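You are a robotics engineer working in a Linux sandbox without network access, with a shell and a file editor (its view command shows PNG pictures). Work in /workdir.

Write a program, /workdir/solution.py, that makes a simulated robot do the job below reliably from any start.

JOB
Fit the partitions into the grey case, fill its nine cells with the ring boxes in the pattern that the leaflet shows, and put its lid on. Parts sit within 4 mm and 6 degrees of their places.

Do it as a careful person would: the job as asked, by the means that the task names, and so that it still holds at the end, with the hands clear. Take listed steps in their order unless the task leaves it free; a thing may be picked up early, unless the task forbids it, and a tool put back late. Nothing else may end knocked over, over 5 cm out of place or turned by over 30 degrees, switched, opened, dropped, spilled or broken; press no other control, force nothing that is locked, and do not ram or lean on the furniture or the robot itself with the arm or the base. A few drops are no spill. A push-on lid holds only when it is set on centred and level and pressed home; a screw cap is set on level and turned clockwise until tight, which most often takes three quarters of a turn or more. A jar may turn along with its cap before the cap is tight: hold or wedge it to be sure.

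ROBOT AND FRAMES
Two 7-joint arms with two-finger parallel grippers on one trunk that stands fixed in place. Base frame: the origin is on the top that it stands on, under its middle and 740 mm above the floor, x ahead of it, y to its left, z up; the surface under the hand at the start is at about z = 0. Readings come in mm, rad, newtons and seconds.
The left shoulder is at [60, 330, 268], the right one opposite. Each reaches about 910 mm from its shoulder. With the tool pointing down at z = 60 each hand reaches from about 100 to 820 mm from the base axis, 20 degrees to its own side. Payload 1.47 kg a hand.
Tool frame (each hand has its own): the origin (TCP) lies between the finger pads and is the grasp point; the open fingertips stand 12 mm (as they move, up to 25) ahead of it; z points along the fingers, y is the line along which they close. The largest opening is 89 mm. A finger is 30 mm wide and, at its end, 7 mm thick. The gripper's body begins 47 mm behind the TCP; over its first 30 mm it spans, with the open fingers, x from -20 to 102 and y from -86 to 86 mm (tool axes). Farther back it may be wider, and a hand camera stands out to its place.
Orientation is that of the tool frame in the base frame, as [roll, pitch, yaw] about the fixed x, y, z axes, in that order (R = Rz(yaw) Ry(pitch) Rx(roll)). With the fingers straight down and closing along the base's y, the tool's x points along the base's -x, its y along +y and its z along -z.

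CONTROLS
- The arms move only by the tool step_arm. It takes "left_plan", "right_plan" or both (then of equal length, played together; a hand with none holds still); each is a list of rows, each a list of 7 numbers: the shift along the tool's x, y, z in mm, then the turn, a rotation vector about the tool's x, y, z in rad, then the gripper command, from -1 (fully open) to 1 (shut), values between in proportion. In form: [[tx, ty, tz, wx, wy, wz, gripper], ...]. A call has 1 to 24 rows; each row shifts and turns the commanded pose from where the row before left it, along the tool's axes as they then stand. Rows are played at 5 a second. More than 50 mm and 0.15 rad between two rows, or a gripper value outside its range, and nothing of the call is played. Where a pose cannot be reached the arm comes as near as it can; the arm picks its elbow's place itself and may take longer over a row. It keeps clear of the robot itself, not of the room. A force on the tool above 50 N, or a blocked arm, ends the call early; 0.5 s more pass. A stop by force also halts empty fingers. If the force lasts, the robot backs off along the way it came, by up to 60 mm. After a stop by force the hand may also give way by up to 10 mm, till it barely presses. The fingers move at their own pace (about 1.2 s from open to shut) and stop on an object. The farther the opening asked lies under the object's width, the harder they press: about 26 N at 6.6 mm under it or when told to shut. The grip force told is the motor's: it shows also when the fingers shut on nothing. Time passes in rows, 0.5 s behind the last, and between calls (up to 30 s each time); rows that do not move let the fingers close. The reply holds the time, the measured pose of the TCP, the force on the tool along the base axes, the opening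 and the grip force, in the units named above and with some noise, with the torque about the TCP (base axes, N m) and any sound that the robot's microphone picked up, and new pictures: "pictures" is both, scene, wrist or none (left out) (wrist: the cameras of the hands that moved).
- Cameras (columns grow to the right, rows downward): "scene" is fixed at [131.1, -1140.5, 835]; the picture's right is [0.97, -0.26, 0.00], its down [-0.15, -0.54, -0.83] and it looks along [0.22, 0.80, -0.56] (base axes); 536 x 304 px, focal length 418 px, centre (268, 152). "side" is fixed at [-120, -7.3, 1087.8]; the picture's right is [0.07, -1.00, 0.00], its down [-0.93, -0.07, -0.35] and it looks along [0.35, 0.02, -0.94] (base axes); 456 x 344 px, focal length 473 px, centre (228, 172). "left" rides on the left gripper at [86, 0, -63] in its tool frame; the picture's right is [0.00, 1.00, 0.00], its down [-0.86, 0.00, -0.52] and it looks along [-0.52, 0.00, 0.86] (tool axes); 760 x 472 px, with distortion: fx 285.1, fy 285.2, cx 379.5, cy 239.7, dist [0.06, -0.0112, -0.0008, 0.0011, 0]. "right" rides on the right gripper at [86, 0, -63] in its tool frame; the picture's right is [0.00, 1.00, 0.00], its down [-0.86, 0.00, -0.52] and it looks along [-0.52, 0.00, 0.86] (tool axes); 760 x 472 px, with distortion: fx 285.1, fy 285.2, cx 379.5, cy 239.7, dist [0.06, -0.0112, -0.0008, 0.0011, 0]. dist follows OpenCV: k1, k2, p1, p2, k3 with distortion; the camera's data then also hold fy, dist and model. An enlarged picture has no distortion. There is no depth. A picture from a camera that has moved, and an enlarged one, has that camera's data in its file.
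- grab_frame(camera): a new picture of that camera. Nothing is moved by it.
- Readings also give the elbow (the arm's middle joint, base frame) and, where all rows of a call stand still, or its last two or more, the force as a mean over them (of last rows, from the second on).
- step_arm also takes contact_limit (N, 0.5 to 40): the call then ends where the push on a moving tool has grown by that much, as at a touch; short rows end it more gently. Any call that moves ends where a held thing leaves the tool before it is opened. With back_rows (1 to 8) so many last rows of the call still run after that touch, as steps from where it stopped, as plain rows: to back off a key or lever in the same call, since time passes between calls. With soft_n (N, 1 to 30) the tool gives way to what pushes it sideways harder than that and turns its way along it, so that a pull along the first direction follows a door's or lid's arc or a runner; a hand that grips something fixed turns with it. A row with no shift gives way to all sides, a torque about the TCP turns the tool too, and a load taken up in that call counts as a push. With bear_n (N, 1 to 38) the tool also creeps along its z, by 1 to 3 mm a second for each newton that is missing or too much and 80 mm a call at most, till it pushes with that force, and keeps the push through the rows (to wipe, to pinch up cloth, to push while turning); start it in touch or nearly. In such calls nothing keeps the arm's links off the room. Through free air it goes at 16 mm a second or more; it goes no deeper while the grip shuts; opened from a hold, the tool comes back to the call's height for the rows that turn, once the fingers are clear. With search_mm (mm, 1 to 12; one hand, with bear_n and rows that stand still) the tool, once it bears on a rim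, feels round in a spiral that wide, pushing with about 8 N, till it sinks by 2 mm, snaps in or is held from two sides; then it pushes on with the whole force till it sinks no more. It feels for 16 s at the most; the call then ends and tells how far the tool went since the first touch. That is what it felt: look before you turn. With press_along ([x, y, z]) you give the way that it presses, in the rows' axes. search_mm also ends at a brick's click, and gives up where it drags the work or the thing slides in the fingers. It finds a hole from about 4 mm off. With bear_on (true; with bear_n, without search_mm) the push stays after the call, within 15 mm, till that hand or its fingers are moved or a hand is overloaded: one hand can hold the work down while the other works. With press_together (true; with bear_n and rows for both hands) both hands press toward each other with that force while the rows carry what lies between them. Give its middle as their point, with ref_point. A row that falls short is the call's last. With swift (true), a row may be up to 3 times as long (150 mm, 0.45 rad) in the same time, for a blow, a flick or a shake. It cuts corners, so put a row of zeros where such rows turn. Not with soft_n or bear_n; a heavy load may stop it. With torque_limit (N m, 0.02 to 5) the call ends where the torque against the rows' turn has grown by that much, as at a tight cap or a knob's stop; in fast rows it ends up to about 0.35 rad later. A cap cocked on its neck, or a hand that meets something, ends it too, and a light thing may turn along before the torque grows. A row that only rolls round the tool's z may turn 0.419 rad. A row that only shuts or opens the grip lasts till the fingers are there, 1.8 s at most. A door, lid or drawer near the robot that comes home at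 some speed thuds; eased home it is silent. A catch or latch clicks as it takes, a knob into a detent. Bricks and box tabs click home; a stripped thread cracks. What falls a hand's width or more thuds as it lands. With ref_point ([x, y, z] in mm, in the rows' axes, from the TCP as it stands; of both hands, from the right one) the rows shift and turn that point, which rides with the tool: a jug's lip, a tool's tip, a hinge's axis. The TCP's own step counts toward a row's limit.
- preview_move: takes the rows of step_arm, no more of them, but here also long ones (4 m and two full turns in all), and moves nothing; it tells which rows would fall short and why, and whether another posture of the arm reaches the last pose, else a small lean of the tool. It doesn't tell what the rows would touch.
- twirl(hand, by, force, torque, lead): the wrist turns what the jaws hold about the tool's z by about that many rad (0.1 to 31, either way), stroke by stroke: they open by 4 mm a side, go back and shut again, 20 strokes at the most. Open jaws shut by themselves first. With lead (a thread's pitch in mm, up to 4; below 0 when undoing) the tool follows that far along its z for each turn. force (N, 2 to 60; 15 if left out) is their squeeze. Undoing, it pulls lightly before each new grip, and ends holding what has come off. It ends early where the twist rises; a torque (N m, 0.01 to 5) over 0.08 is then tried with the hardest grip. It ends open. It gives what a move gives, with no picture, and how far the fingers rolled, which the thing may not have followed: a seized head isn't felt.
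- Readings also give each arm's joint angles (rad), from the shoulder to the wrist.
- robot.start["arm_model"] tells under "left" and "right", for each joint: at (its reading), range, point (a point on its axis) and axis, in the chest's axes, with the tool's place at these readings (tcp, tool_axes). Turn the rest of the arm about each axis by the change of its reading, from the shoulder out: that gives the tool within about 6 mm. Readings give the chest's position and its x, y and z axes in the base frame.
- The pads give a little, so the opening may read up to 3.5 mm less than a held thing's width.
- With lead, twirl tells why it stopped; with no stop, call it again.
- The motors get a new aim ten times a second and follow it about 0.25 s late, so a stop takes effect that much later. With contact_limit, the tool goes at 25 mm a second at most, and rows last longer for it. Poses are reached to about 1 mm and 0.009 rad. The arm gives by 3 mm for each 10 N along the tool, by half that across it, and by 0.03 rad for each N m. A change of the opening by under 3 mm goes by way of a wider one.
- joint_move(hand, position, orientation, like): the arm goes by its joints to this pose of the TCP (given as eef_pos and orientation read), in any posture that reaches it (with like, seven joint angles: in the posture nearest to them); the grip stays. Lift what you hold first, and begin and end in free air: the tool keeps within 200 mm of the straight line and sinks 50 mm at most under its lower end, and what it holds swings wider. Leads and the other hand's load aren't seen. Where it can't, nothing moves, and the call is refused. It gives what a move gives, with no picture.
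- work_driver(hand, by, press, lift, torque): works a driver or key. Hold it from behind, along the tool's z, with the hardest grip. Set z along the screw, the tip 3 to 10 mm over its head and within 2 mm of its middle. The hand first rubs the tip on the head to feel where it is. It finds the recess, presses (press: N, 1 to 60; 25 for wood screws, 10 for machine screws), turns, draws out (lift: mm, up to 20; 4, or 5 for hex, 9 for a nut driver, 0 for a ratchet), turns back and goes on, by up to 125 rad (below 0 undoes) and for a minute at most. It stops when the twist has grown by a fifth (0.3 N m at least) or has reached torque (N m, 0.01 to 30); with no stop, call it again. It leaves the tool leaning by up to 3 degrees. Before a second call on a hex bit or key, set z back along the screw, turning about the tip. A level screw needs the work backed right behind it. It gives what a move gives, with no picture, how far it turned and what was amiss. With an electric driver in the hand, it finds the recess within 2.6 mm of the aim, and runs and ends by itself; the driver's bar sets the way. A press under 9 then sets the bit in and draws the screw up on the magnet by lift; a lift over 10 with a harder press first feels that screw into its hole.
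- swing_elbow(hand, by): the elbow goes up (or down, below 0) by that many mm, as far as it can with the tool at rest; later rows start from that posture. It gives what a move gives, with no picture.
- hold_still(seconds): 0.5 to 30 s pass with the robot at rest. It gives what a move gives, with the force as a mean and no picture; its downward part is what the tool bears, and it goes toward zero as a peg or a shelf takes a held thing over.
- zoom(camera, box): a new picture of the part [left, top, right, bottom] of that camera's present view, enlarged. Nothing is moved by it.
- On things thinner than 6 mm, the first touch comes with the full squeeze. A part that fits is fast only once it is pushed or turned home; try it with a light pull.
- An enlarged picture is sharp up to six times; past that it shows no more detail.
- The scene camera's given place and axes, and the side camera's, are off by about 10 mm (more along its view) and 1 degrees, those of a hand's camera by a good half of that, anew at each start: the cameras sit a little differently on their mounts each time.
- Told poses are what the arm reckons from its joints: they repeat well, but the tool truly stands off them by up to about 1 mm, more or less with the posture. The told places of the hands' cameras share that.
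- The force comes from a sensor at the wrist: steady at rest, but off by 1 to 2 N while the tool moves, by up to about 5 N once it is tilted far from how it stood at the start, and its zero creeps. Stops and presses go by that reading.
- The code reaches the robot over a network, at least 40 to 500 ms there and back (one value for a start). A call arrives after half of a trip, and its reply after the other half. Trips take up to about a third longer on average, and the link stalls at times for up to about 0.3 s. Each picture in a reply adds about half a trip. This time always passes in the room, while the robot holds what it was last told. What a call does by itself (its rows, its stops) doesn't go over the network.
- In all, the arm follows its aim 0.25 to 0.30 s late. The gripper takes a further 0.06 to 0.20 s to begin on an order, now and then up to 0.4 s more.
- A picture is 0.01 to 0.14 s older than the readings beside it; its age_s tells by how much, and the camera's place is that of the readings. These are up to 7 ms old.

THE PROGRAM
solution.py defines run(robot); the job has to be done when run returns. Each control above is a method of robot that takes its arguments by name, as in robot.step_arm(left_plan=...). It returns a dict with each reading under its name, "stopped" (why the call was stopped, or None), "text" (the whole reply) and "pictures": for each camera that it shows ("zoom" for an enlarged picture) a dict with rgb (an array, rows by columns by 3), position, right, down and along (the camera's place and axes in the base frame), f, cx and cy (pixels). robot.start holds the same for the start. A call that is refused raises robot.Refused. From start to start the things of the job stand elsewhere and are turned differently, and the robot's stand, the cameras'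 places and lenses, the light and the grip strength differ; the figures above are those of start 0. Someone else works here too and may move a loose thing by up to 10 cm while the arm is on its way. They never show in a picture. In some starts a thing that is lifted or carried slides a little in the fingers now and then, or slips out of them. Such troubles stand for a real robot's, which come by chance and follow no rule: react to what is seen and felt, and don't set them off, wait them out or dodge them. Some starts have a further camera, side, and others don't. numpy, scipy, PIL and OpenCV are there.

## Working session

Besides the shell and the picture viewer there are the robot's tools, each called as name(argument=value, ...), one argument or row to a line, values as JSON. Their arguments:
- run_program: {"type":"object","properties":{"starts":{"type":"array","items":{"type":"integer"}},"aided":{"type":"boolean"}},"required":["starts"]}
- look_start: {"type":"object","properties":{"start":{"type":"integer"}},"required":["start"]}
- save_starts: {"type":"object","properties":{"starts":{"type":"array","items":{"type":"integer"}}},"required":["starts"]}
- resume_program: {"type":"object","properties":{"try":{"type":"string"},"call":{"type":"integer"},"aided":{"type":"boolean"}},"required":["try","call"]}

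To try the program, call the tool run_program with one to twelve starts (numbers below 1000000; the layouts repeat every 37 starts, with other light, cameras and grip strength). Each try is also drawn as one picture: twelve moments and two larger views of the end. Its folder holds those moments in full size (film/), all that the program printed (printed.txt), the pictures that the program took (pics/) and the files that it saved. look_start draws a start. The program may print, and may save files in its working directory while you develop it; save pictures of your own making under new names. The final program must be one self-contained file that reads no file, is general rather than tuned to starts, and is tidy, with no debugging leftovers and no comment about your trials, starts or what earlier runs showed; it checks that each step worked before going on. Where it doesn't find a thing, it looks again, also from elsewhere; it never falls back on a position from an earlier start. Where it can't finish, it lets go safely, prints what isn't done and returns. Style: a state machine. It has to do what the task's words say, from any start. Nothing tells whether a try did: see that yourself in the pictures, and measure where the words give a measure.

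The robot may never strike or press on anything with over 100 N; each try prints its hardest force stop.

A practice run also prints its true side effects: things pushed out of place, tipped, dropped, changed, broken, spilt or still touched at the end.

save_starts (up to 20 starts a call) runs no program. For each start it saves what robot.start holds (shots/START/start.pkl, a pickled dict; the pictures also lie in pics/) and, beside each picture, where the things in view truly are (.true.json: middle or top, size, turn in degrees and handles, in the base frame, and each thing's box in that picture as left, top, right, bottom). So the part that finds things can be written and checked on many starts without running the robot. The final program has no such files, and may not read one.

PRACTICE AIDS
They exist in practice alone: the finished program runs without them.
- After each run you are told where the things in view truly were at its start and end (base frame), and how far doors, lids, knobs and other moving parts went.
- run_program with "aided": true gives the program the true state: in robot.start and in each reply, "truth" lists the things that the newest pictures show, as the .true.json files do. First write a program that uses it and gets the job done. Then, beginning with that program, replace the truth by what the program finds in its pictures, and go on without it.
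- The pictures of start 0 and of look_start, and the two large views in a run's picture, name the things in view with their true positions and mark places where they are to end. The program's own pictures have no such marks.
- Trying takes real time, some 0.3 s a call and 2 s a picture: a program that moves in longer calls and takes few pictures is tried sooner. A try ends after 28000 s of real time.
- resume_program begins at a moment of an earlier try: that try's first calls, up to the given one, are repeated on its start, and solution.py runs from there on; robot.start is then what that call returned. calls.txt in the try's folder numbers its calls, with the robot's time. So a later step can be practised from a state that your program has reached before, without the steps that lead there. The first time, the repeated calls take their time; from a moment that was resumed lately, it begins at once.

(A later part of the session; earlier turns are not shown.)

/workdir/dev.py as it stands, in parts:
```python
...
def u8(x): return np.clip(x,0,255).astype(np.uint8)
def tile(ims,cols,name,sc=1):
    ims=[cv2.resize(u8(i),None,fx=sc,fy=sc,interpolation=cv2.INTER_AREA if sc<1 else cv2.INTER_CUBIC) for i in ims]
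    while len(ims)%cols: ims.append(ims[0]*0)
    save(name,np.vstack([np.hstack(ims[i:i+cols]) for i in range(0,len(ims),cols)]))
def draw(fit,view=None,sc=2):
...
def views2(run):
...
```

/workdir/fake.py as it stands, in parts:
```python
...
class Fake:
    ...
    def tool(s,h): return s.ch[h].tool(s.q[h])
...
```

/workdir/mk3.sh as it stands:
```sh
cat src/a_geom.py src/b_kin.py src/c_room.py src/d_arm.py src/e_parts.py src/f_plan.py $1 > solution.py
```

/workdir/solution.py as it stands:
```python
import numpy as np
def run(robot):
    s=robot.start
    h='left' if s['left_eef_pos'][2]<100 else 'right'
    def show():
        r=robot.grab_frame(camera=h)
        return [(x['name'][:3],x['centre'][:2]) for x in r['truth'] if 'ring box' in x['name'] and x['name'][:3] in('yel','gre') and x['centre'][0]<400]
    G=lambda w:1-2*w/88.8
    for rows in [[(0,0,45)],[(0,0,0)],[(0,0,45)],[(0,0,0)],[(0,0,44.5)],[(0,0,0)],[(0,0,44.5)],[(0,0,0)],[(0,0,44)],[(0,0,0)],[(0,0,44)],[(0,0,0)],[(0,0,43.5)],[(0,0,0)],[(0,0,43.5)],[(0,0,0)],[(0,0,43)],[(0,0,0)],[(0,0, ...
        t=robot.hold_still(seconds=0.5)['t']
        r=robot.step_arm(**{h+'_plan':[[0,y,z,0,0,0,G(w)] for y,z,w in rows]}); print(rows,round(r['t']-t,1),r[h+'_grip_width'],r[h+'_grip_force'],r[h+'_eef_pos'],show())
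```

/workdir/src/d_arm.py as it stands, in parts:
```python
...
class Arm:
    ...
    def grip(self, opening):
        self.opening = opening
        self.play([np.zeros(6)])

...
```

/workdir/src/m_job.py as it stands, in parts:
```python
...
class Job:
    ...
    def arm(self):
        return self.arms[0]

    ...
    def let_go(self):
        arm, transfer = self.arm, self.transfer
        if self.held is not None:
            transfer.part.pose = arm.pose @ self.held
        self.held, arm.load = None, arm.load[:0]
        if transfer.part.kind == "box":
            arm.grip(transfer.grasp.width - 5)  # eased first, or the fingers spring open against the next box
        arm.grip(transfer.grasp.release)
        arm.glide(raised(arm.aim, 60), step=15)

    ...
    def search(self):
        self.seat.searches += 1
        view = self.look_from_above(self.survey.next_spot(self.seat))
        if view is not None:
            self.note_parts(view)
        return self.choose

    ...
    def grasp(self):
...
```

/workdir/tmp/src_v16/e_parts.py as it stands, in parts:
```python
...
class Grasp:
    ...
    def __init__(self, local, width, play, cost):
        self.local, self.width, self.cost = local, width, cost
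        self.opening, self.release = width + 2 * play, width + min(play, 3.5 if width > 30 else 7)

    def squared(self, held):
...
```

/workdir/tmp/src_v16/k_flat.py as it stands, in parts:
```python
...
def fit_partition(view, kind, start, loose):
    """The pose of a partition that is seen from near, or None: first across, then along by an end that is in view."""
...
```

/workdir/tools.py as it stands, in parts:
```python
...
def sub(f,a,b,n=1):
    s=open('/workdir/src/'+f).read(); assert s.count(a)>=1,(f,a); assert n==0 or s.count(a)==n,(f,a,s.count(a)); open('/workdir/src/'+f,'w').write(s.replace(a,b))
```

```bash
cd /workdir && python - <<'E'
from tools import sub
sub('m_job.py','''        if transfer.part.kind == "box":
            arm.grip(transfer.grasp.width - 5)  # eased first, or the fingers spring open against the next box
''','')
sub('e_parts.py','''        self.opening, self.release = width + 2 * play, width + min(play, 3.5 if width > 30 else 7)
''','''        self.opening, self.release = width + 2 * play, width + (5 if width > 30 else min(play, 7))
''')
E
grep -n "tilt 6\.[5-9]" -B1 -A9 runs/025_start199/log.txt | grep -vE "case ok|\] (release|verify|set_box)" | cut -c1-150 | head -50
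cat > t_h.py <<'E'
from dev import *
L=views2(sys.argv[1]); ims=[]
for i in map(int,sys.argv[2:]):
    r=L[i]; v=r['view'](); ims.append(cv2.resize(u8(v.rgb*1.3)[150:472,200:560],None,fx=1.5,fy=1.5,interpolation=cv2.INTER_CUBIC))
tile(ims,len(ims) if len(ims)<4 else 2,'h.png')
E
```

```text
165-    pic 26 call 93 tool [369.4  56.5 104.7]
166:    held: [369.6  57.   74.1] yaw 89.5 tilt 6.8 err [-0.4  1.  -0.9] yaw -0.5 vs expected [ 0.2 -0.4 -0.8] yaw -0.3 tilt 6.8
168-    pic 27 call 95 tool [368.6  60.7 105.5]
169-    held: [369.2  57.5  75.1] yaw 90.1 tilt 0.1 err [-0.8  0.5 -0.9] yaw 0.1 vs expected [ 0.  0. -0.] yaw 0.1 tilt 0.3
172-    #96 stopped step_arm: stopped in row 15 (left hand): the force on the tool changed by as much as was asked; the commanded pose now lies on the
173-    lowered: gap 2.0 F [-0.4  0.   1.3] T [ 6. -2.  2.]
--
191-    pic 31 call 111 tool [368.7 -10.8 104.9]
192:    held: [369.2 -11.   74. ] yaw 89.6 tilt 6.8 err [-0.8  1.  -1. ] yaw -0.4 vs expected [-0.3 -0.4 -0.9] yaw -0.1 tilt 6.9
194-    pic 32 call 113 tool [367.9  -6.2 105.3]
195-    held: [368.4 -10.   74.5] yaw 90.5 tilt 0.3 err [-0.6  1.  -1.5] yaw 0.5 vs expected [ 0.1 -0.  -0.2] yaw 0.4 tilt 0.3
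198-    #114 stopped step_arm: stopped in row 16 (left hand): the force on the tool changed by as much as was asked; the commanded pose now lies on th
199-    lowered: gap 2.0 F [-0.2 -0.3  0.8] T [ 3. -4.  1.]
--
217-    pic 36 call 129 tool [369.  -78.5 104.9]
218:    held: [369.4 -78.6  74. ] yaw 89.9 tilt 6.7 err [-0.6  0.4 -1. ] yaw -0.1 vs expected [ 0.  -0.4 -0.9] yaw -0.1 tilt 6.6
220-    pic 37 call 131 tool [368.  -75.  106.1]
221-    held: [368.6 -78.6  75.5] yaw 89.4 tilt 0.5 err [-0.4  0.4 -0.5] yaw -0.6 vs expected [-0.1 -0.   0. ] yaw -0.5 tilt 0.5
224-    #132 stopped step_arm: stopped in row 16 (left hand): the force on the tool changed by as much as was asked; the commanded pose now lies on th
225-    lowered: gap 1.8 F [-0.1  0.   1.2] T [ 2. -3.  1.]
--
335-    pic 57 call 217 tool [256.9 -11.2 104.9]
336:    held: [257.2  -9.9  73.9] yaw 89.7 tilt 6.5 err [-0.8  1.1 -1.1] yaw -0.3 vs expected [ 1.2 -0.3 -1. ] yaw -0.0 tilt 6.7
338-    pic 58 call 219 tool [257.2  -8.5 105.9]
339-    held: [257.7 -10.5  74.9] yaw 89.6 tilt 0.4 err [-0.3  0.5 -1.1] yaw -0.4 vs expected [ 0.1 -0.  -0.1] yaw -0.1 tilt 0.2
342-    #220 stopped step_arm: stopped in row 16 (left hand): the force on the tool changed by as much as was asked; the commanded pose now lies on th
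343-    lowered: gap 1.6 F [0.  0.3 1.3] T [4. 4. 0.]
```

```bash
cd /workdir && (sed -n '72,92p;111,140p;178,196p' runs/025_start197/log.txt; echo; sed -n '124,142p;155,190p' runs/025_start190/log.txt; echo; sed -n '123,140p' runs/025_start195/log.txt) | grep -E "held|lowered|try_again|case ok|in_place|pic |^$" | cut -c1-150
```

```text
    pic 10 call 29 tool [393.8 -98.1  68.5]
    held: [ 392.5 -112.6   46.3] yaw -89.8 tilt 0.3 err [-0.5 -3.6 -0.7] yaw 0.2 vs expected [ 2.2 -1.4 -0. ] yaw 0.0 tilt 0.0
    case ok True moved [-0.4  0. ] 0.02 err [-0.4 -0.7] 0.20
    lowered: gap 19.2 F [-0.1  0.1  0.1] T [ 0. -1.  0.]
[93s #30] try_again
    pic 11 call 33 tool [393.5 -96.5  68.5]
    held: [ 392.1 -105.2   46.5] yaw -89.9 tilt 0.6 err [-0.9  2.8 -0.5] yaw 0.1 vs expected [-6.2  0.   0. ] yaw 0.1 tilt 0.0
    case ok True moved [ 0.1 -0.4] 0.01 err [-0.3 -0.1] 0.21
    pic 12 call 35 tool [ 393.2 -102.6   68.4]
    held: [ 391.8 -111.3   46.4] yaw -89.9 tilt 0.6 err [-1.2  2.7  0.4] yaw 0.1 vs expected [ 0. -0. -0.] yaw -0.0 tilt 0.0
    case ok True moved [ 0.  -0.1] -0.08 err [-0.2 -0.3] 0.13
    lowered: gap 9.7 F [ 0.2 -0.2  1.2] T [-5.  1.  3.]
    lowered: gap 5.0 F [ 0.1  0.3 -0.3] T [-5.  1.  0.]
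    pic 16 call 55 tool [337.5 -98.7  68.4]
    held: [ 336.2 -112.9   46.2] yaw -89.6 tilt 0.1 err [-0.8 -2.9  0.2] yaw 0.4 vs expected [ 1.6 -1.4  0. ] yaw 0.0 tilt 0.0
    case ok True moved [-0.4  0.1] 0.04 err [-0.2 -0. ] 0.20
    lowered: gap 19.6 F [-0.6 -0.2  0.1] T [ 9.  3. -4.]
[133s #56] try_again
    pic 17 call 59 tool [337.8 -98.1  68.8]
    held: [ 336.6 -109.9   46.7] yaw -89.3 tilt 0.6 err [-0.4  0.1  0.7] yaw 0.7 vs expected [-2.5  0.   0. ] yaw 0.1 tilt 0.0
    case ok True moved [0.4 0.1] 0.01 err [-0.8  0. ] 0.21
    lowered: gap 19.1 F [-0.3  0.  -0.1] T [ 0. -4.  0.]
[138s #60] try_again
    pic 18 call 63 tool [ 339.1 -100.4   68.2]
    held: [ 337.7 -112.    46. ] yaw -89.8 tilt 0.1 err [-0.3 -0.  -1. ] yaw 0.2 vs expected [ 0.  -0.1  0. ] yaw -0.2 tilt 0.0
    case ok True moved [-0.2 -0.3] -0.03 err [-1.  -0.2] 0.18
    lowered: gap 13.3 F [0.  2.4 0.6] T [-7.  3. -3.]
    lowered: gap 8.6 F [-0.6  0.8 -0.5] T [-6.  1.  2.]
    lowered: gap 0.2 F [-0.3  0.6  1.2] T [-3.  2.  0.]
    pic 26 call 100 tool [ 367.6 -147.6   67.5]
    held: [ 366.9 -146.7   45.6] yaw -0.0 tilt 0.1 err [ 1.9 -0.7 -0.4] yaw -0.0 vs expected [-0.5  0.9 -0. ] yaw 0.1 tilt 0.0
    case ok True moved [0.2 0. ] -0.02 err [0.6 0.1] 0.05
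    lowered: gap 17.8 F [-1.2  2.3 -0.2] T [ 6. -1.  2.]
[212s #101] try_again
    pic 27 call 104 tool [ 368.2 -148.2   67.8]
    held: [ 367.8 -147.3   45.9] yaw 0.1 tilt 0.5 err [ 1.8 -1.3 -0.1] yaw 0.1 vs expected [ 0.1 -0.1  0. ] yaw 0.0 tilt 0.0
    case ok True moved [-0.2 -0.3] 0.02 err [ 0.4 -0.2] 0.07
    lowered: gap 0.0 F [0.5 2.  0. ] T [ 4.  6. 13.]
    pic 28 call 109 tool [367.8 -87.1  96.3]

    pic 18 call 62 tool [362.6 -74.4  68.1]
    held: [364.3 -75.8  45.5] yaw 0.4 tilt 0.2 err [-0.7 -0.8 -0.5] yaw 0.4 vs expected [ 1.3 -1.5  0. ] yaw 0.1 tilt 0.0
    case ok True moved [-0.9 -1.5] -0.03 err [ 0.  -0.6] 0.16
    lowered: gap 19.3 F [-0.3 -0.4  0.8] T [4. 8. 1.]
[144s #63] try_again
    pic 19 call 66 tool [361.3 -74.8  67.9]
    held: [363.4 -76.2  45.4] yaw 0.3 tilt 1.0 err [ 0.4 -1.2 -0.6] yaw 0.3 vs expected [ 0.1  0.  -0. ] yaw 0.0 tilt 0.0
    case ok True moved [ 1.  -0.1] -0.02 err [-0.9 -0.8] 0.13
    lowered: gap -0.5 F [ 0.2 -0.2  0.9] T [2. 3. 0.]
    pic 20 call 71 tool [ 363.5 -134.3   95.9]
    pic 23 call 82 tool [ 362.9 -142.5   68.7]
    held: [ 364.3 -144.    46.2] yaw -0.0 tilt 0.4 err [ 0.3 -1.  -0.8] yaw -0.0 vs expected [ 1.4 -1.5  0. ] yaw 0.1 tilt 0.0
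    case ok True moved [ 0.  -0.4] -0.00 err [-0.3 -0.6] 0.06
    lowered: gap 18.9 F [ 0.2 -0.8  0.6] T [ 8.  7. -2.]
[175s #83] try_again
    pic 24 call 86 tool [ 359.6 -141.5   67.8]
    held: [ 361.4 -142.8   45.3] yaw -0.0 tilt 0.8 err [ 0.4 -0.8 -1.7] yaw -0.0 vs expected [0.3 0.1 0. ] yaw 0.0 tilt 0.0
    case ok True moved [0.1 0.1] 0.08 err [-0.2 -0.5] 0.15
    lowered: gap 18.6 F [ 0.3 -0.7  0.2] T [6. 5. 0.]
[180s #87] try_again
    pic 25 call 90 tool [ 362.6 -141.3   68.2]
    held: [ 364.3 -142.8   45.7] yaw -0.0 tilt 0.1 err [ 0.3 -0.8 -2.3] yaw -0.0 vs expected [ 0.1 -0.2  0. ] yaw 0.2 tilt 0.0
    case ok True moved [-0.1  0.2] -0.01 err [-0.4 -0.3] 0.13
    lowered: gap 15.5 F [-0.1 -0.7  0.8] T [4. 9. 1.]
    lowered: gap 14.8 F [-0.3 -0.6  0.1] T [7. 5. 0.]
    lowered: gap 12.6 F [ 0.5 -0.6  1.8] T [1. 3. 3.]
    pic 26 call 99 tool [356.5 -80.9 108.5]
    case ok True moved [ 0.4 -0.1] 0.01 err [-1.  -0.4] 0.14
    in_place False: [ 0.2  0.5 12.9] yaw -0.0 tilt 6.1

    pic 18 call 61 tool [363.1 -25.7  67.6]
    held: [364.  -26.4  45.9] yaw 0.2 tilt 0.2 err [-0.  -0.4 -0.1] yaw 0.2 vs expected [ 0.5 -0.7  0. ] yaw 0.0 tilt 0.0
    case ok True moved [-0.5 -0.9] 0.01 err [-0.6 -0.7] -0.10
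    lowered: gap 18.3 F [0.9 1.3 4.2] T [-3. 31.  2.]
[143s #62] try_again
    pic 19 call 65 tool [360.  -25.8  66.2]
    held: [360.9 -26.5  44.5] yaw 0.0 tilt 0.9 err [-0.1 -0.5  0.5] yaw 0.0 vs expected [-0.1 -0.3  0. ] yaw 0.0 tilt 0.0
    case ok True moved [ 0.1 -0.2] 0.01 err [-0.5 -0.9] -0.10
    lowered: gap 15.2 F [0.  0.1 0.7] T [-2. -2. -1.]
    lowered: gap 15.7 F [0.  0.5 1.3] T [-1.  0. -1.]
```

```bash
cd /workdir && cat > t_h.py <<'E'
from dev import *
ims=[]
for a in sys.argv[1:]:
    run,idx=a.split(':'); L=views2(run)
    for i in map(int,idx.split(',')):
        r=L[i]; v=r['view'](); kind=r['part'][0]
        exp=v.tool@r['held']; p=fit_partition(v,kind,exp,(4,1,0,0,0,0.015))
        fit=Fit([v],functools.partial(outline,HALF[kind],any_card),p,(4,1,0,0,0,0.015),()); fit.search(3)
        sc=2; im=draw(fit,sc=sc); ims.append(im[0:400*sc,300*sc:460*sc])
tile(ims,len(ims),'h.png')
E
python t_h.py 025_start197:10,11,16,26 025_start190:24
```

```text
(no output)
```

View /workdir/tmp/h.png

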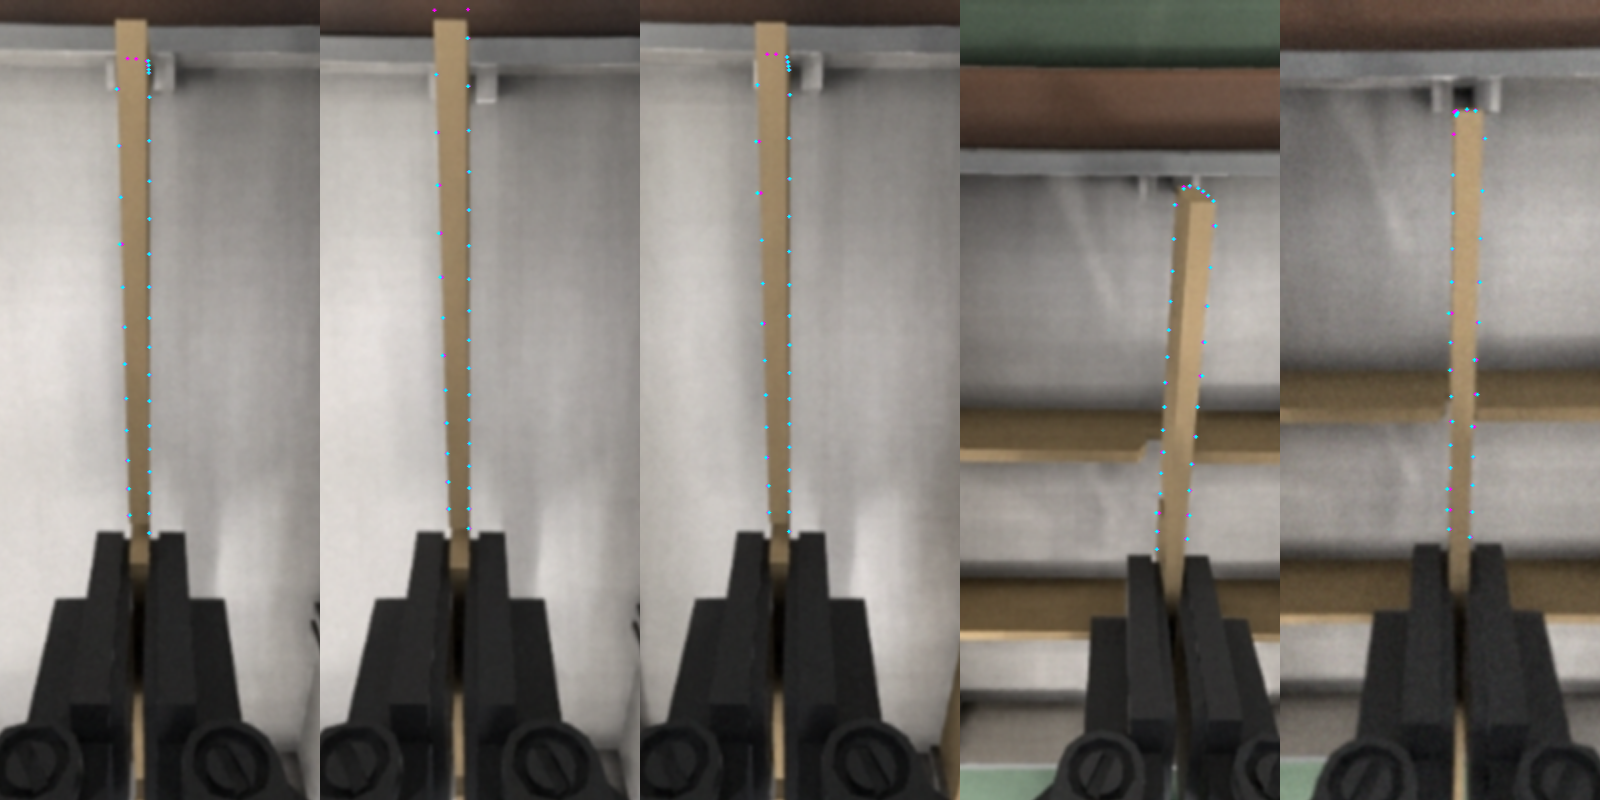

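```bash
cd /workdir && ls && wc -l src/*.py && cat mkdev.sh mkfinal.sh && ./mkfinal.sh && wc -l solution.py
```

```text
dev.py
e1.py
e2.py
e3.py
e4.py
e5.py
e6.py
e7.py
e8.py
fake.py
mk.sh
mk2.sh
mk3.sh
mkdev.sh
mkexp.sh
mkfinal.sh
mont.py
pics
rep.sh
runs
shots
solution.py
src
start0
t1.py
t_a.py
t_b.py
t_b2.py
t_box.py
t_c.py
t_cal.py
t_case.py
t_d.py
t_e.py
t_f.py
t_flat.py
t_guard.py
t_h.py
t_ik.py
t_m2.py
t_meas.py
t_p12.py
t_plan.py
t_route.py
t_route2.py
t_sk.py
t_track.py
t_track2.py
tail.py
tmp
tools.py
xlib.py
  107 src/a_geom.py
   94 src/b_kin.py
  182 src/c_room.py
  103 src/d_arm.py
  191 src/e_parts.py
  108 src/f_plan.py
  153 src/g_view.py
  155 src/h_fit.py
   78 src/i_see.py
   78 src/j_boxes.py
  104 src/k_flat.py
   80 src/l_survey.py
  456 src/m_job.py
 1889 total
#!/bin/bash
cd /workdir; cat src/[a-m]_*.py tail.py > solution.py; python -m pyflakes solution.py 2>/dev/null; python -c "import ast;ast.parse(open('solution.py').read())"
#!/bin/bash
cd /workdir; cat src/[a-m]_*.py > solution.py; python -c "import ast;ast.parse(open('solution.py').read())"
1889 solution.py
```

```bash
cd /workdir && cat src/a_geom.py src/b_kin.py src/c_room.py src/d_arm.py
```

```text
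"""Packs the ring box case: partitions, nine ring boxes, lid."""
import functools
import itertools
import math

import cv2
import numpy as np
from scipy.optimize import least_squares
from scipy.spatial.transform import Rotation

# Lengths are in mm, angles in rad, places in the base frame unless a name says otherwise.

UP = np.array([0.0, 0.0, 1.0])


# ---------------------------------------------------------------- poses

def rot(vector):
    return cv2.Rodrigues(np.asarray(vector, float).reshape(3, 1))[0]


def rotvec(matrix):
    skew = np.array([matrix[2, 1] - matrix[1, 2], matrix[0, 2] - matrix[2, 0], matrix[1, 0] - matrix[0, 1]]) / 2
    sine, cosine = math.sqrt(skew @ skew), (np.trace(matrix) - 1) / 2
    if cosine < 0:
        return Rotation.from_matrix(matrix).as_rotvec()
    return skew * (math.atan2(sine, cosine) / sine if sine > 1e-9 else 1.0)


def pose(position=(0, 0, 0), matrix=None):
    result = np.eye(4)
    result[:3, 3] = position
    if matrix is not None:
        result[:3, :3] = matrix
    return result


def flat_pose(x, y, z, yaw):
    return pose((x, y, z), rot((0, 0, yaw)))


def nudge(six):
    """The pose made of a shift and a rotation vector."""
    return pose(six[:3], rot(six[3:6]))


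def inverse(p):
    return pose(-p[:3, :3].T @ p[:3, 3], p[:3, :3].T)


def apply(p, points):
    return np.asarray(points, float) @ p[:3, :3].T + p[:3, 3]


def shifted(p, shift):
    return pose(p[:3, 3] + shift, p[:3, :3])


def raised(p, height):
    return shifted(p, UP * height)


def yaw_of(p):
    return math.atan2(p[1, 0], p[0, 0])


def tilt_of(p):
    return math.acos(min(1.0, max(-1.0, p[2, 2])))


def wrap(angle, period=2 * math.pi):
    return (angle + period / 2) % period - period / 2


def apart(a, b):
    """Distance and angle between two poses."""
    return np.linalg.norm(a[:3, 3] - b[:3, 3]), np.linalg.norm(rotvec(a[:3, :3].T @ b[:3, :3]))


def turned_like(place, other):
    """Every part looks the same after half a turn: of its two poses, the one that is nearer to the other pose."""
    return place if place[:3, 0] @ other[:3, 0] >= 0 else place @ flat_pose(0, 0, 0, math.pi)


def levelled(p, z=None):
    return flat_pose(p[0, 3], p[1, 3], p[2, 3] if z is None else z, yaw_of(p))


def camera_pose(picture):
    left, _, right = np.linalg.svd(np.array([picture["right"], picture["down"], picture["along"]], float).T)
    return pose(picture["position"], left @ right)


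def tool_down(yaw, lean=0.0):
    """Fingers down; the camera sits on the side opposite to yaw, and lean swings the fingers away from it."""
    return rot((0, 0, yaw)) @ rot((0, -lean, 0)) @ np.diag([-1.0, 1.0, -1.0])


def line_points(a, b, spacing):
    a, b = np.asarray(a, float), np.asarray(b, float)
    count = max(2, int(round(np.linalg.norm(b - a) / spacing)) + 1)
    return a + np.linspace(0, 1, count)[:, None] * (b - a)


def rectangle(half_x, half_y, z):
    return np.array([[half_x, half_y, z], [-half_x, half_y, z], [-half_x, -half_y, z], [half_x, -half_y, z]], float)


# ---------------------------------------------------------------- arm kinematics

def turns(axis, angles):
    """A stack of rotations about y (axis 1) or z (axis 2)."""
    angles = np.asarray(angles, float)
    i, j = (axis + 1) % 3, (axis + 2) % 3
    result = np.zeros(angles.shape + (3, 3))
    result[..., axis, axis] = 1
    result[..., i, i] = result[..., j, j] = np.cos(angles)
    result[..., j, i] = np.sin(angles)
    result[..., i, j] = -result[..., j, i]
    return result


class Chain:
    """One arm. With all joints at zero it stands upright and its axes run along z, y, z, y, z, y, z."""

    def __init__(self, model, chest):
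        frame, points, axes = pose(chest), [], []
        for point, axis, at in zip(model["point"], model["axis"], model["at"]):
            axis = np.array(axis) / np.linalg.norm(axis)
            points.append(apply(frame, point))
            axes.append(frame[:3, :3] @ axis)
            frame = frame @ pose(point) @ pose(matrix=rot(-axis * at)) @ pose(-np.array(point))
        plane = np.array([1.0, 0.0, 1.0])
        self.sign = np.array([np.sign(axis[2 - i % 2]) for i, axis in enumerate(axes)])
        self.low, self.high = np.array(model["range"]).T
        self.shoulder = points[0]
        self.upper = (points[3] - points[0]) * plane
        self.fore = (points[4] - points[3]) * plane
        self.hand = (apply(frame, model["tcp"]) - points[4]) * plane
        self.mount = np.round(frame[:3, :3] @ np.array(model["tool_axes"]).T)

    def forward(self, joints):
        """Link rotations (n, 7, 3, 3) and the places of elbow, wrist and TCP for a stack of postures."""
        angles = np.atleast_2d(joints) * self.sign
        links = list(itertools.accumulate((turns(2 - i % 2, angles[:, i]) for i in range(7)), np.matmul))
        elbow = self.shoulder + links[2] @ self.upper
        wrist = elbow + links[3] @ self.fore
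        return np.stack(links, 1), elbow, wrist, wrist + links[5] @ self.hand

    def tool(self, joints):
        links, _, _, tcp = self.forward(joints)
        return pose(tcp[0], links[0, 6] @ self.mount)

    def postures(self, target, margin=0.04):
        """All postures that reach the pose, sampled along the last joint."""
        last = np.arange(self.low[6], self.high[6], 0.025)
        sixth = target[:3, :3] @ self.mount.T @ turns(2, -last)
        span = target[:3, 3] - sixth @ self.hand - self.shoulder
        length = np.linalg.norm(span, axis=1)
        along, hinge = span / length[:, None], sixth[:, :, 1]
        a, b = np.linalg.norm(self.upper), np.linalg.norm(self.fore)
        found = []
        with np.errstate(invalid="ignore", divide="ignore"):
            bend = (np.arccos((length ** 2 - a * a - b * b) / (2 * a * b))
                    + math.atan2(self.upper[0], self.upper[2]) - math.atan2(self.fore[0], self.fore[2]))
            inner = self.upper + turns(1, bend) @ self.fore
            slant = np.arctan2(inner[:, 0], inner[:, 2])
            overlap = (hinge * along).sum(1)
            size = np.sqrt(1 - overlap ** 2)
            first = (hinge - overlap[:, None] * along) / size[:, None]
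            swivel = np.arccos(-overlap / (size * np.tan(bend - slant)))
            for side in (1, -1):
                across = np.cos(swivel)[:, None] * first + side * np.sin(swivel)[:, None] * np.cross(along, first)
                third = np.stack([across, np.cross(along, across), along], 2) @ turns(1, -slant)
                rest = (third @ turns(1, bend)).transpose(0, 2, 1) @ sixth
                for lean in (1, -1):
                    found.append(np.stack([
                        np.arctan2(lean * third[:, 1, 2], lean * third[:, 0, 2]), lean * np.arccos(third[:, 2, 2]),
                        np.arctan2(lean * third[:, 2, 1], -lean * third[:, 2, 0]), bend,
                        np.arctan2(-rest[:, 0, 1], rest[:, 1, 1]), np.arctan2(-rest[:, 2, 0], rest[:, 2, 2]),
                        last], 1) * self.sign)
            found = np.concatenate(found)
            return found[((found > self.low + margin) & (found < self.high - margin)).all(1)]

    def follow(self, joints, target):
        """The posture that small joint steps lead to on the way to a nearby pose; None if it is out of reach."""
        joints = np.array(joints, float)
        for _ in range(40):
            links, elbow, wrist, tcp = (part[0] for part in self.forward(joints))
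            error = np.r_[(target[:3, 3] - tcp) / 300, rotvec(target[:3, :3] @ (links[6] @ self.mount).T)]
            size = np.linalg.norm(error)
            if size < 2e-4:
                return joints
            axes = np.array([links[i][:, 2 - i % 2] for i in range(7)]) * self.sign[:, None]
            levers = tcp - np.array([self.shoulder] * 3 + [elbow, wrist, wrist, tcp])
            jacobian = np.hstack([np.cross(axes, levers) / 300, axes]).T
            joints += jacobian.T @ np.linalg.solve(jacobian @ jacobian.T + 1e-4 * np.eye(6), error * min(1, 0.12 / size))
            if (joints < self.low).any() or (joints > self.high).any():
                break
        return None


# ---------------------------------------------------------------- clearance

MAX_OPENING = 88.8
# link, joint that it is measured from (shoulder, elbow, wrist), x, y, z, radius; the left arm is the mirror image
ARM_BALLS = np.array([
    (0, 0, 0, 0, -262, 62), (0, 0, 0, 0, -200, 48), (0, 0, 0, 0, -150, 48), (0, 0, 0, 0, -100, 48),
    (0, 0, 0, 0, -50, 48), (0, 0, 0, 0, 0, 52), (1, 0, 0, 70, 0, 54), (1, 0, 0, 65, 95, 54), (1, 0, 0, 0, 110, 50),
    (1, 0, 0, 0, 180, 48), (2, 1, -52, 0, -50, 48), (2, 1, 0, 0, 0, 52), (3, 1, 0, -70, 0, 52),
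    (3, 1, -72, -65, 65, 52), (3, 1, -77, 0, 75, 50), (3, 1, -77, 0, 160, 45), (4, 2, 0, -20, -130, 40),
    (4, 2, 0, -55, -75, 38), (4, 2, 0, -62, 0, 44), (5, 2, 0, 0, 0, 52), (5, 2, -76, 0, -15, 44),
    (5, 2, -76, 0, 35, 42), (5, 2, -76, 0, 85, 42)], float)
FOOT, FAR_LINKS = slice(0, 7), slice(16, None)
POST_BALLS = np.array([(0, 0, 25, 52), (25, 0, 90, 38), (-45, 0, 90, 48), (-120, 0, 810, 80)]
                      + [(*p, 32) for p in line_points((-40, 0, 130), (-150, 0, 720), 50)], float)


def tip_reach(opening):
    """How far the fingertips stand ahead of the TCP."""
    return float(np.interp(opening, (0, 22, 40, 53, 67, 89), (24.6, 25.0, 24.0, 22.3, 19.4, 14.5)))


def tool_balls(opening):
    """Fingers, gripper and camera as balls (x, y, z, radius) in the tool frame."""
    y, z = opening / 2, tip_reach(opening)
    finger = [(x, y + dy, z - dz, 1) for x in (-14, -5, 5, 14) for dy, dz in ((1, 1), (6, 1), (1, 11), (13, 8.7))]
    finger += [(x, y + 7, z - dz, 7) for x in (-8, 8) for dz in (24, 36)]
    finger += [(0, y + 11, z - 46, 14), (0, y + 26, z - 61, 17), (0, y / 2 + 30, -75, 20), (0, 18, -105, 36)]
    finger = np.array(finger, float)
    rest = [(0, 0, -140, 42), (86, 0, -71, 25), (70, 0, -105, 18), (48, 0, -130, 18)]
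    return np.vstack([finger, finger * (1, -1, 1, 1), rest])


def hull_balls(opening):
    """The rougher shape by which the robot keeps the tool clear of itself."""
    side = np.array([(0, opening / 2, 12, 18), (0, opening / 2 + 6, -20, 20), (0, 62, -58, 26), (0, 42, -100, 40)], float)
    return np.vstack([side, side * (1, -1, 1, 1), [(0, 0, -140, 44), (86, 0, -71, 28), (55, 0, -115, 25)]])


def moved_balls(p, balls):
    return np.column_stack([apply(p, balls[:, :3]), balls[:, 3]])


def block_balls(half):
    """Points over the faces of a block, as balls of no size."""
    grid = np.array(list(itertools.product(*(np.linspace(-h, h, 2 + int(h / 16)) for h in half))))
    return np.column_stack([grid, np.zeros(len(grid))])


def ball_gap(balls, others):
    """Least gap between each set of balls in a stack and the other balls."""
    a, b = balls[..., :3], others[..., :3]
    square = (a * a).sum(-1)[..., :, None] + (b * b).sum(-1)[..., None, :] - 2 * a @ np.swapaxes(b, -1, -2)
    return ((np.sqrt(np.abs(square)) - others[..., None, :, 3]).min(-1) - balls[..., 3]).min(-1)


def block_gap(balls, blocks):
    """Least gap between each set of balls in a stack and the blocks, given as (pose, half sizes)."""
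    least = np.full(balls.shape[:-2], 1000.0)
    flat = balls.reshape(-1, 4).T.copy()
    for place, half in blocks:
        outside = np.abs(place[:3, :3].T @ (flat[:3] - place[:3, 3:])) - half[:, None]
        distance = np.sqrt((np.maximum(outside, 0) ** 2).sum(0)) + np.minimum(outside.max(0), 0)
        least = np.minimum(least, (distance - flat[3]).reshape(balls.shape[:-1]).min(-1))
    return least


def arm_balls(chain, joints):
    """The balls of the links and the poses of the tool for a stack of postures."""
    links, elbow, wrist, tcp = chain.forward(joints)
    origins = np.stack([np.broadcast_to(chain.shoulder, elbow.shape), elbow, wrist], 1)
    local = ARM_BALLS[:, 2:5] * (1, chain.sign[0], 1)
    centres = origins[:, ARM_BALLS[:, 1].astype(int)] + np.einsum(
        "nkij,kj->nki", links[:, ARM_BALLS[:, 0].astype(int)], local)
    radii = np.broadcast_to(ARM_BALLS[:, 5:], centres.shape[:2] + (1,))
    return np.concatenate([centres, radii], 2), links[:, 6] @ chain.mount, tcp


def all_balls(chain, joints, tool):
    """The balls of the links and those of the tool for a stack of postures."""
    links, turn, tcp = arm_balls(chain, joints)
    centres = tcp[:, None] + tool[:, :3] @ turn.transpose(0, 2, 1)
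    return links, np.concatenate([centres, np.broadcast_to(tool[:, 3:], centres.shape[:2] + (1,))], 2)


class Space:
    """The room that one arm has: walls, the rest of the robot, leaflet stands and low things."""

    # from the walls, the table top, the post, the arms; links and tool from the stands; tool from low things
    MARGINS = np.array([32.0, 130.0, 5.0, 26.0, 25.0, 25.0, 10.0])

    def __init__(self, chain, opening, load, walls, stands, things, other_arm):
        self.chain, self.walls, self.stands, self.things, self.other_arm = chain, walls, stands, things, other_arm
        rough = np.vstack([hull_balls(opening), load[::3]])
        self.tool, self.rough = np.vstack([rough, tool_balls(opening), load]), len(rough)

    def slack(self, joints, arm_only=False):
        """By how much each posture is clear beyond each margin."""
        links, tool = all_balls(self.chain, joints, self.tool[:self.rough] if arm_only else self.tool)
        moving, rough, fine = links[:, FOOT.stop - 1:], tool[:, :self.rough], tool[:, self.rough:]
        both = np.concatenate([moving, rough], 1)
        arms = np.min([ball_gap(np.concatenate([links[:, FAR_LINKS], rough], 1), links[:, FOOT]),
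                       ball_gap(rough, links[:, 7:18]) + 16, ball_gap(both, self.other_arm)], 0)
        gaps = [block_gap(both, self.walls), moving[:, :, 2].min(1), ball_gap(both, POST_BALLS), arms,
                block_gap(moving, self.stands)]
        if not arm_only:
            gaps += [block_gap(fine, self.stands), block_gap(fine, self.things)]
        return np.column_stack(gaps) - self.MARGINS[:len(gaps)]

    def crowding(self, joints):
        """The cost of each posture for coming near something. The robot guards itself, so that margin may be cut."""
        slack = self.slack(joints, arm_only=True)
        return np.where((slack > (0, 0, 0, -22, 0)).all(1), 2.0 * np.exp(-np.maximum(slack.min(1), -22) / 12), np.inf)

    def best_postures(self, target, near=None, count=3):
        """A few clear postures for the pose, unlike each other, as (cost, joints), the best first."""
        found = self.chain.postures(target)[::2]
        if not len(found):
            return []
        to_limit = np.minimum(found - self.chain.low, self.chain.high - found)
        cost = ((600 - self.chain.forward(found)[1][:, 2]) / 300 + 0.25 * found[:, 2] ** 2 + 0.25 * found[:, 4] ** 2
                + 1.5 * np.exp(-to_limit / 0.2).sum(1) + 3.0 * np.exp(-np.abs(found[:, 5]) / 0.2)
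                + 1.5 * np.exp(-(found[:, 3] - 0.4) / 0.25))
        if near is not None:
            cost += 0.15 * np.abs(found - near).sum(1)
        keep = cost < cost.min() + 3.5
        found, cost = found[keep], cost[keep] + self.crowding(found[keep])
        best = []
        while len(best) < count and np.isfinite(cost.min()):
            best.append((cost.min(), found[cost.argmin()]))
            cost[np.abs(found - best[-1][1]).max(1) < 0.6] = np.inf
        return best

    def passable(self, way, floor):
        for a, b in zip(way, way[1:]):
            between = line_points(a, b, 0.04)
            if (self.slack(between[::6]) < floor).any() or (self.slack(between) < floor).any():
                return False
        return True

    def route(self, start, goal, retry=0):
        """Postures to go through, by straight joint moves; None if no way is found. Each retry gives another way."""
        floor = np.minimum(0.0, self.slack(np.array([start, goal])).min(0) - 2)
        ends = [(start, goal)]
        for height in (0, 25, 60, 130, 220):
            if height:
                lifted = [self.chain.follow(q, raised(self.chain.tool(q), height)) for q in (start, goal)]
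                ends.append(tuple(old if new is None else new for old, new in zip(ends[-1], lifted)))
            a, b = ends[-1]
            low = [self.chain.tool(q)[2, 3] for q in (a, b)]
            middle = self.chain.tool((a + b) / 2)
            bowed = self.chain.follow((a + b) / 2, raised(middle, max(0.0, max(low) - middle[2, 3])))
            for way in ([start, a, b, goal], [start, a, bowed, b, goal]):
                if retry < 2 and height >= 100 * retry and all(q is not None for q in way) and self.passable(way, floor):
                    return way[1:]
        trees = [[[end[0], lifted] for lifted in end if self.passable([end[0], lifted], floor)] for end in zip(*ends)]
        way = self.wander(trees, floor, np.random.default_rng(retry))
        return None if way is None else self.shortened(way, floor)[1:]

    def wander(self, trees, floor, dice):
        """Grows the lists of clear ways that lead out from both ends, ever more widely, till two of them meet."""
        start, goal = (tree[0][0] for tree in trees)
        for attempt in range(900):
            grown, other = trees[attempt % 2], trees[1 - attempt % 2]
            target = start + (goal - start) * dice.random() + dice.normal(0, 0.25 + min(1.2, attempt / 150), 7)
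            target = np.clip(target, self.chain.low + 0.1, self.chain.high - 0.1)
            way = min(grown, key=lambda way: math.dist(way[-1], target))
            target = way[-1] + (target - way[-1]) * min(1.0, 1.2 / math.dist(way[-1], target))
            if self.slack(target[None]).min() > 5 and self.passable([way[-1], target], floor):
                grown.append(way + [target])
                rest = min(other, key=lambda way: math.dist(way[-1], target))
                if self.passable([target, rest[-1]], floor):
                    return (grown[-1] + rest[::-1])[::1 - 2 * (attempt % 2)]
        return None

    def shortened(self, way, floor):
        """The way without the postures that can be skipped; the lifted ones at its ends stay."""
        short, last = way[:2], 1
        while last < len(way) - 2:
            last = next(i for i in range(len(way) - 2, last, -1) if i == last + 1 or self.passable([way[last], way[i]], floor))
            short.append(way[last])
        return short + way[-1:]

# ---------------------------------------------------------------- moving

class Trouble(Exception):
    """A step did not work; the state that tried it may look again and retry."""


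class Arm:
    """One arm with its gripper: keeps the newest readings and plays moves."""

    def __init__(self, robot, name, readings):
        self.robot, self.name, self.readings = robot, name, readings
        self.chain = Chain(robot.start["arm_model"][name], robot.start["chest position"])
        self.opening = MAX_OPENING
        self.load = np.zeros((0, 4))
        self.mount = inverse(self.pose) @ camera_pose(robot.start["pictures"][name])
        self.mount_error = np.zeros(6)
        self.calibrated = False
        self.gains = None
        self.case = None  # where this arm's camera found the case
        self.parking = None
        self.aim = self.pose

    def reading(self, key):
        return np.array(self.readings[f"{self.name}_{key}"], float)

    @property
    def pose(self):
        return pose(self.reading("eef_pos"), Rotation.from_euler("xyz", self.reading("orientation")).as_matrix())

    @property
    def joints(self):
        return self.reading("joint angles")

    @property
    def width(self):
        return float(self.reading("grip_width"))

    def choose_parking(self, walls):
        """High over its own side, with the shoulder's bulge turned to the back; it leans away from a near wall."""
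        side = self.chain.sign[0]
        for lean in (-0.1, 0.12, 0.22):
            self.parking = np.array([1.45 * side, lean, -1.45 * side, 1.25, 0.0, 1.9, -1.6 * side]) * self.chain.sign
            if block_gap(arm_balls(self.chain, self.parking)[0], walls)[0] > 50:
                break

    def note(self, reply):
        self.readings.update(reply)
        return reply

    def plan(self, rows):
        command = float(np.clip(1 - 2 * self.opening / MAX_OPENING, -1, 1))
        return {f"{self.name}_plan": [[float(value) for value in row] + [command] for row in rows]}

    def play(self, rows, **options):
        return self.note(self.robot.step_arm(**self.plan(rows), **options))

    def may_reach(self, target):
        """Whether the robot's guard against meeting itself allows the pose in some posture."""
        step = inverse(self.pose) @ target
        reply = self.robot.preview_move(**self.plan([np.r_[step[:3, 3], rotvec(step[:3, :3])]]))
        return "no clear posture" not in reply["text"]

    def rows_through(self, targets, step):
        rows = []
        for start, end in zip([self.aim, *targets], targets):
            turn, shift = rotvec(start[:3, :3].T @ end[:3, :3]), end[:3, 3] - start[:3, 3]
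            count = math.ceil(max(1, np.linalg.norm(shift) / step, np.linalg.norm(turn) / min(0.1, step / 150)))
            rows += [np.r_[(start[:3, :3] @ rot(turn * i / count)).T @ shift / count, turn / count] for i in range(count)]
        return rows

    def glide(self, *targets, step=20.0, **options):
        """Goes straight from pose to pose; tells whether it got to the last one."""
        rows = self.rows_through(targets, step)
        for first in range(0, len(rows), 24):
            if self.play(rows[first:first + 24], **options)["stopped"]:
                self.aim = self.pose
                return False
        distance, angle = apart(self.pose, targets[-1])
        arrived = distance < 3 and angle < 0.03
        self.aim = targets[-1] if arrived else self.pose
        return arrived

    def grip(self, opening):
        self.opening = opening
        self.play([np.zeros(6)])

    def joint_move(self, joints):
        target = self.chain.tool(joints)
        reply = self.note(self.robot.joint_move(
            hand=self.name, position=target[:3, 3].tolist(), like=np.asarray(joints).tolist(),
            orientation=Rotation.from_matrix(target[:3, :3]).as_euler("xyz").tolist()))
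        self.aim = self.pose if reply["stopped"] else target
        return not reply["stopped"]

    def legs(self, start, goal):
        """Splits a joint move until the tool keeps near the straight line between the ends of each part."""
        path = self.chain.forward(start + np.linspace(0, 1, 9)[:, None] * (goal - start))[3]
        stray = np.linalg.norm(path - (path[0] + np.linspace(0, 1, 9)[:, None] * (path[-1] - path[0])), axis=1)
        if stray.max() < 120 and path[:, 2].min() > min(path[0, 2], path[-1, 2]) - 30:
            return [goal] if np.abs(goal - start).max() > 0.004 else []
        return self.legs(start, (start + goal) / 2) + self.legs((start + goal) / 2, goal)
```

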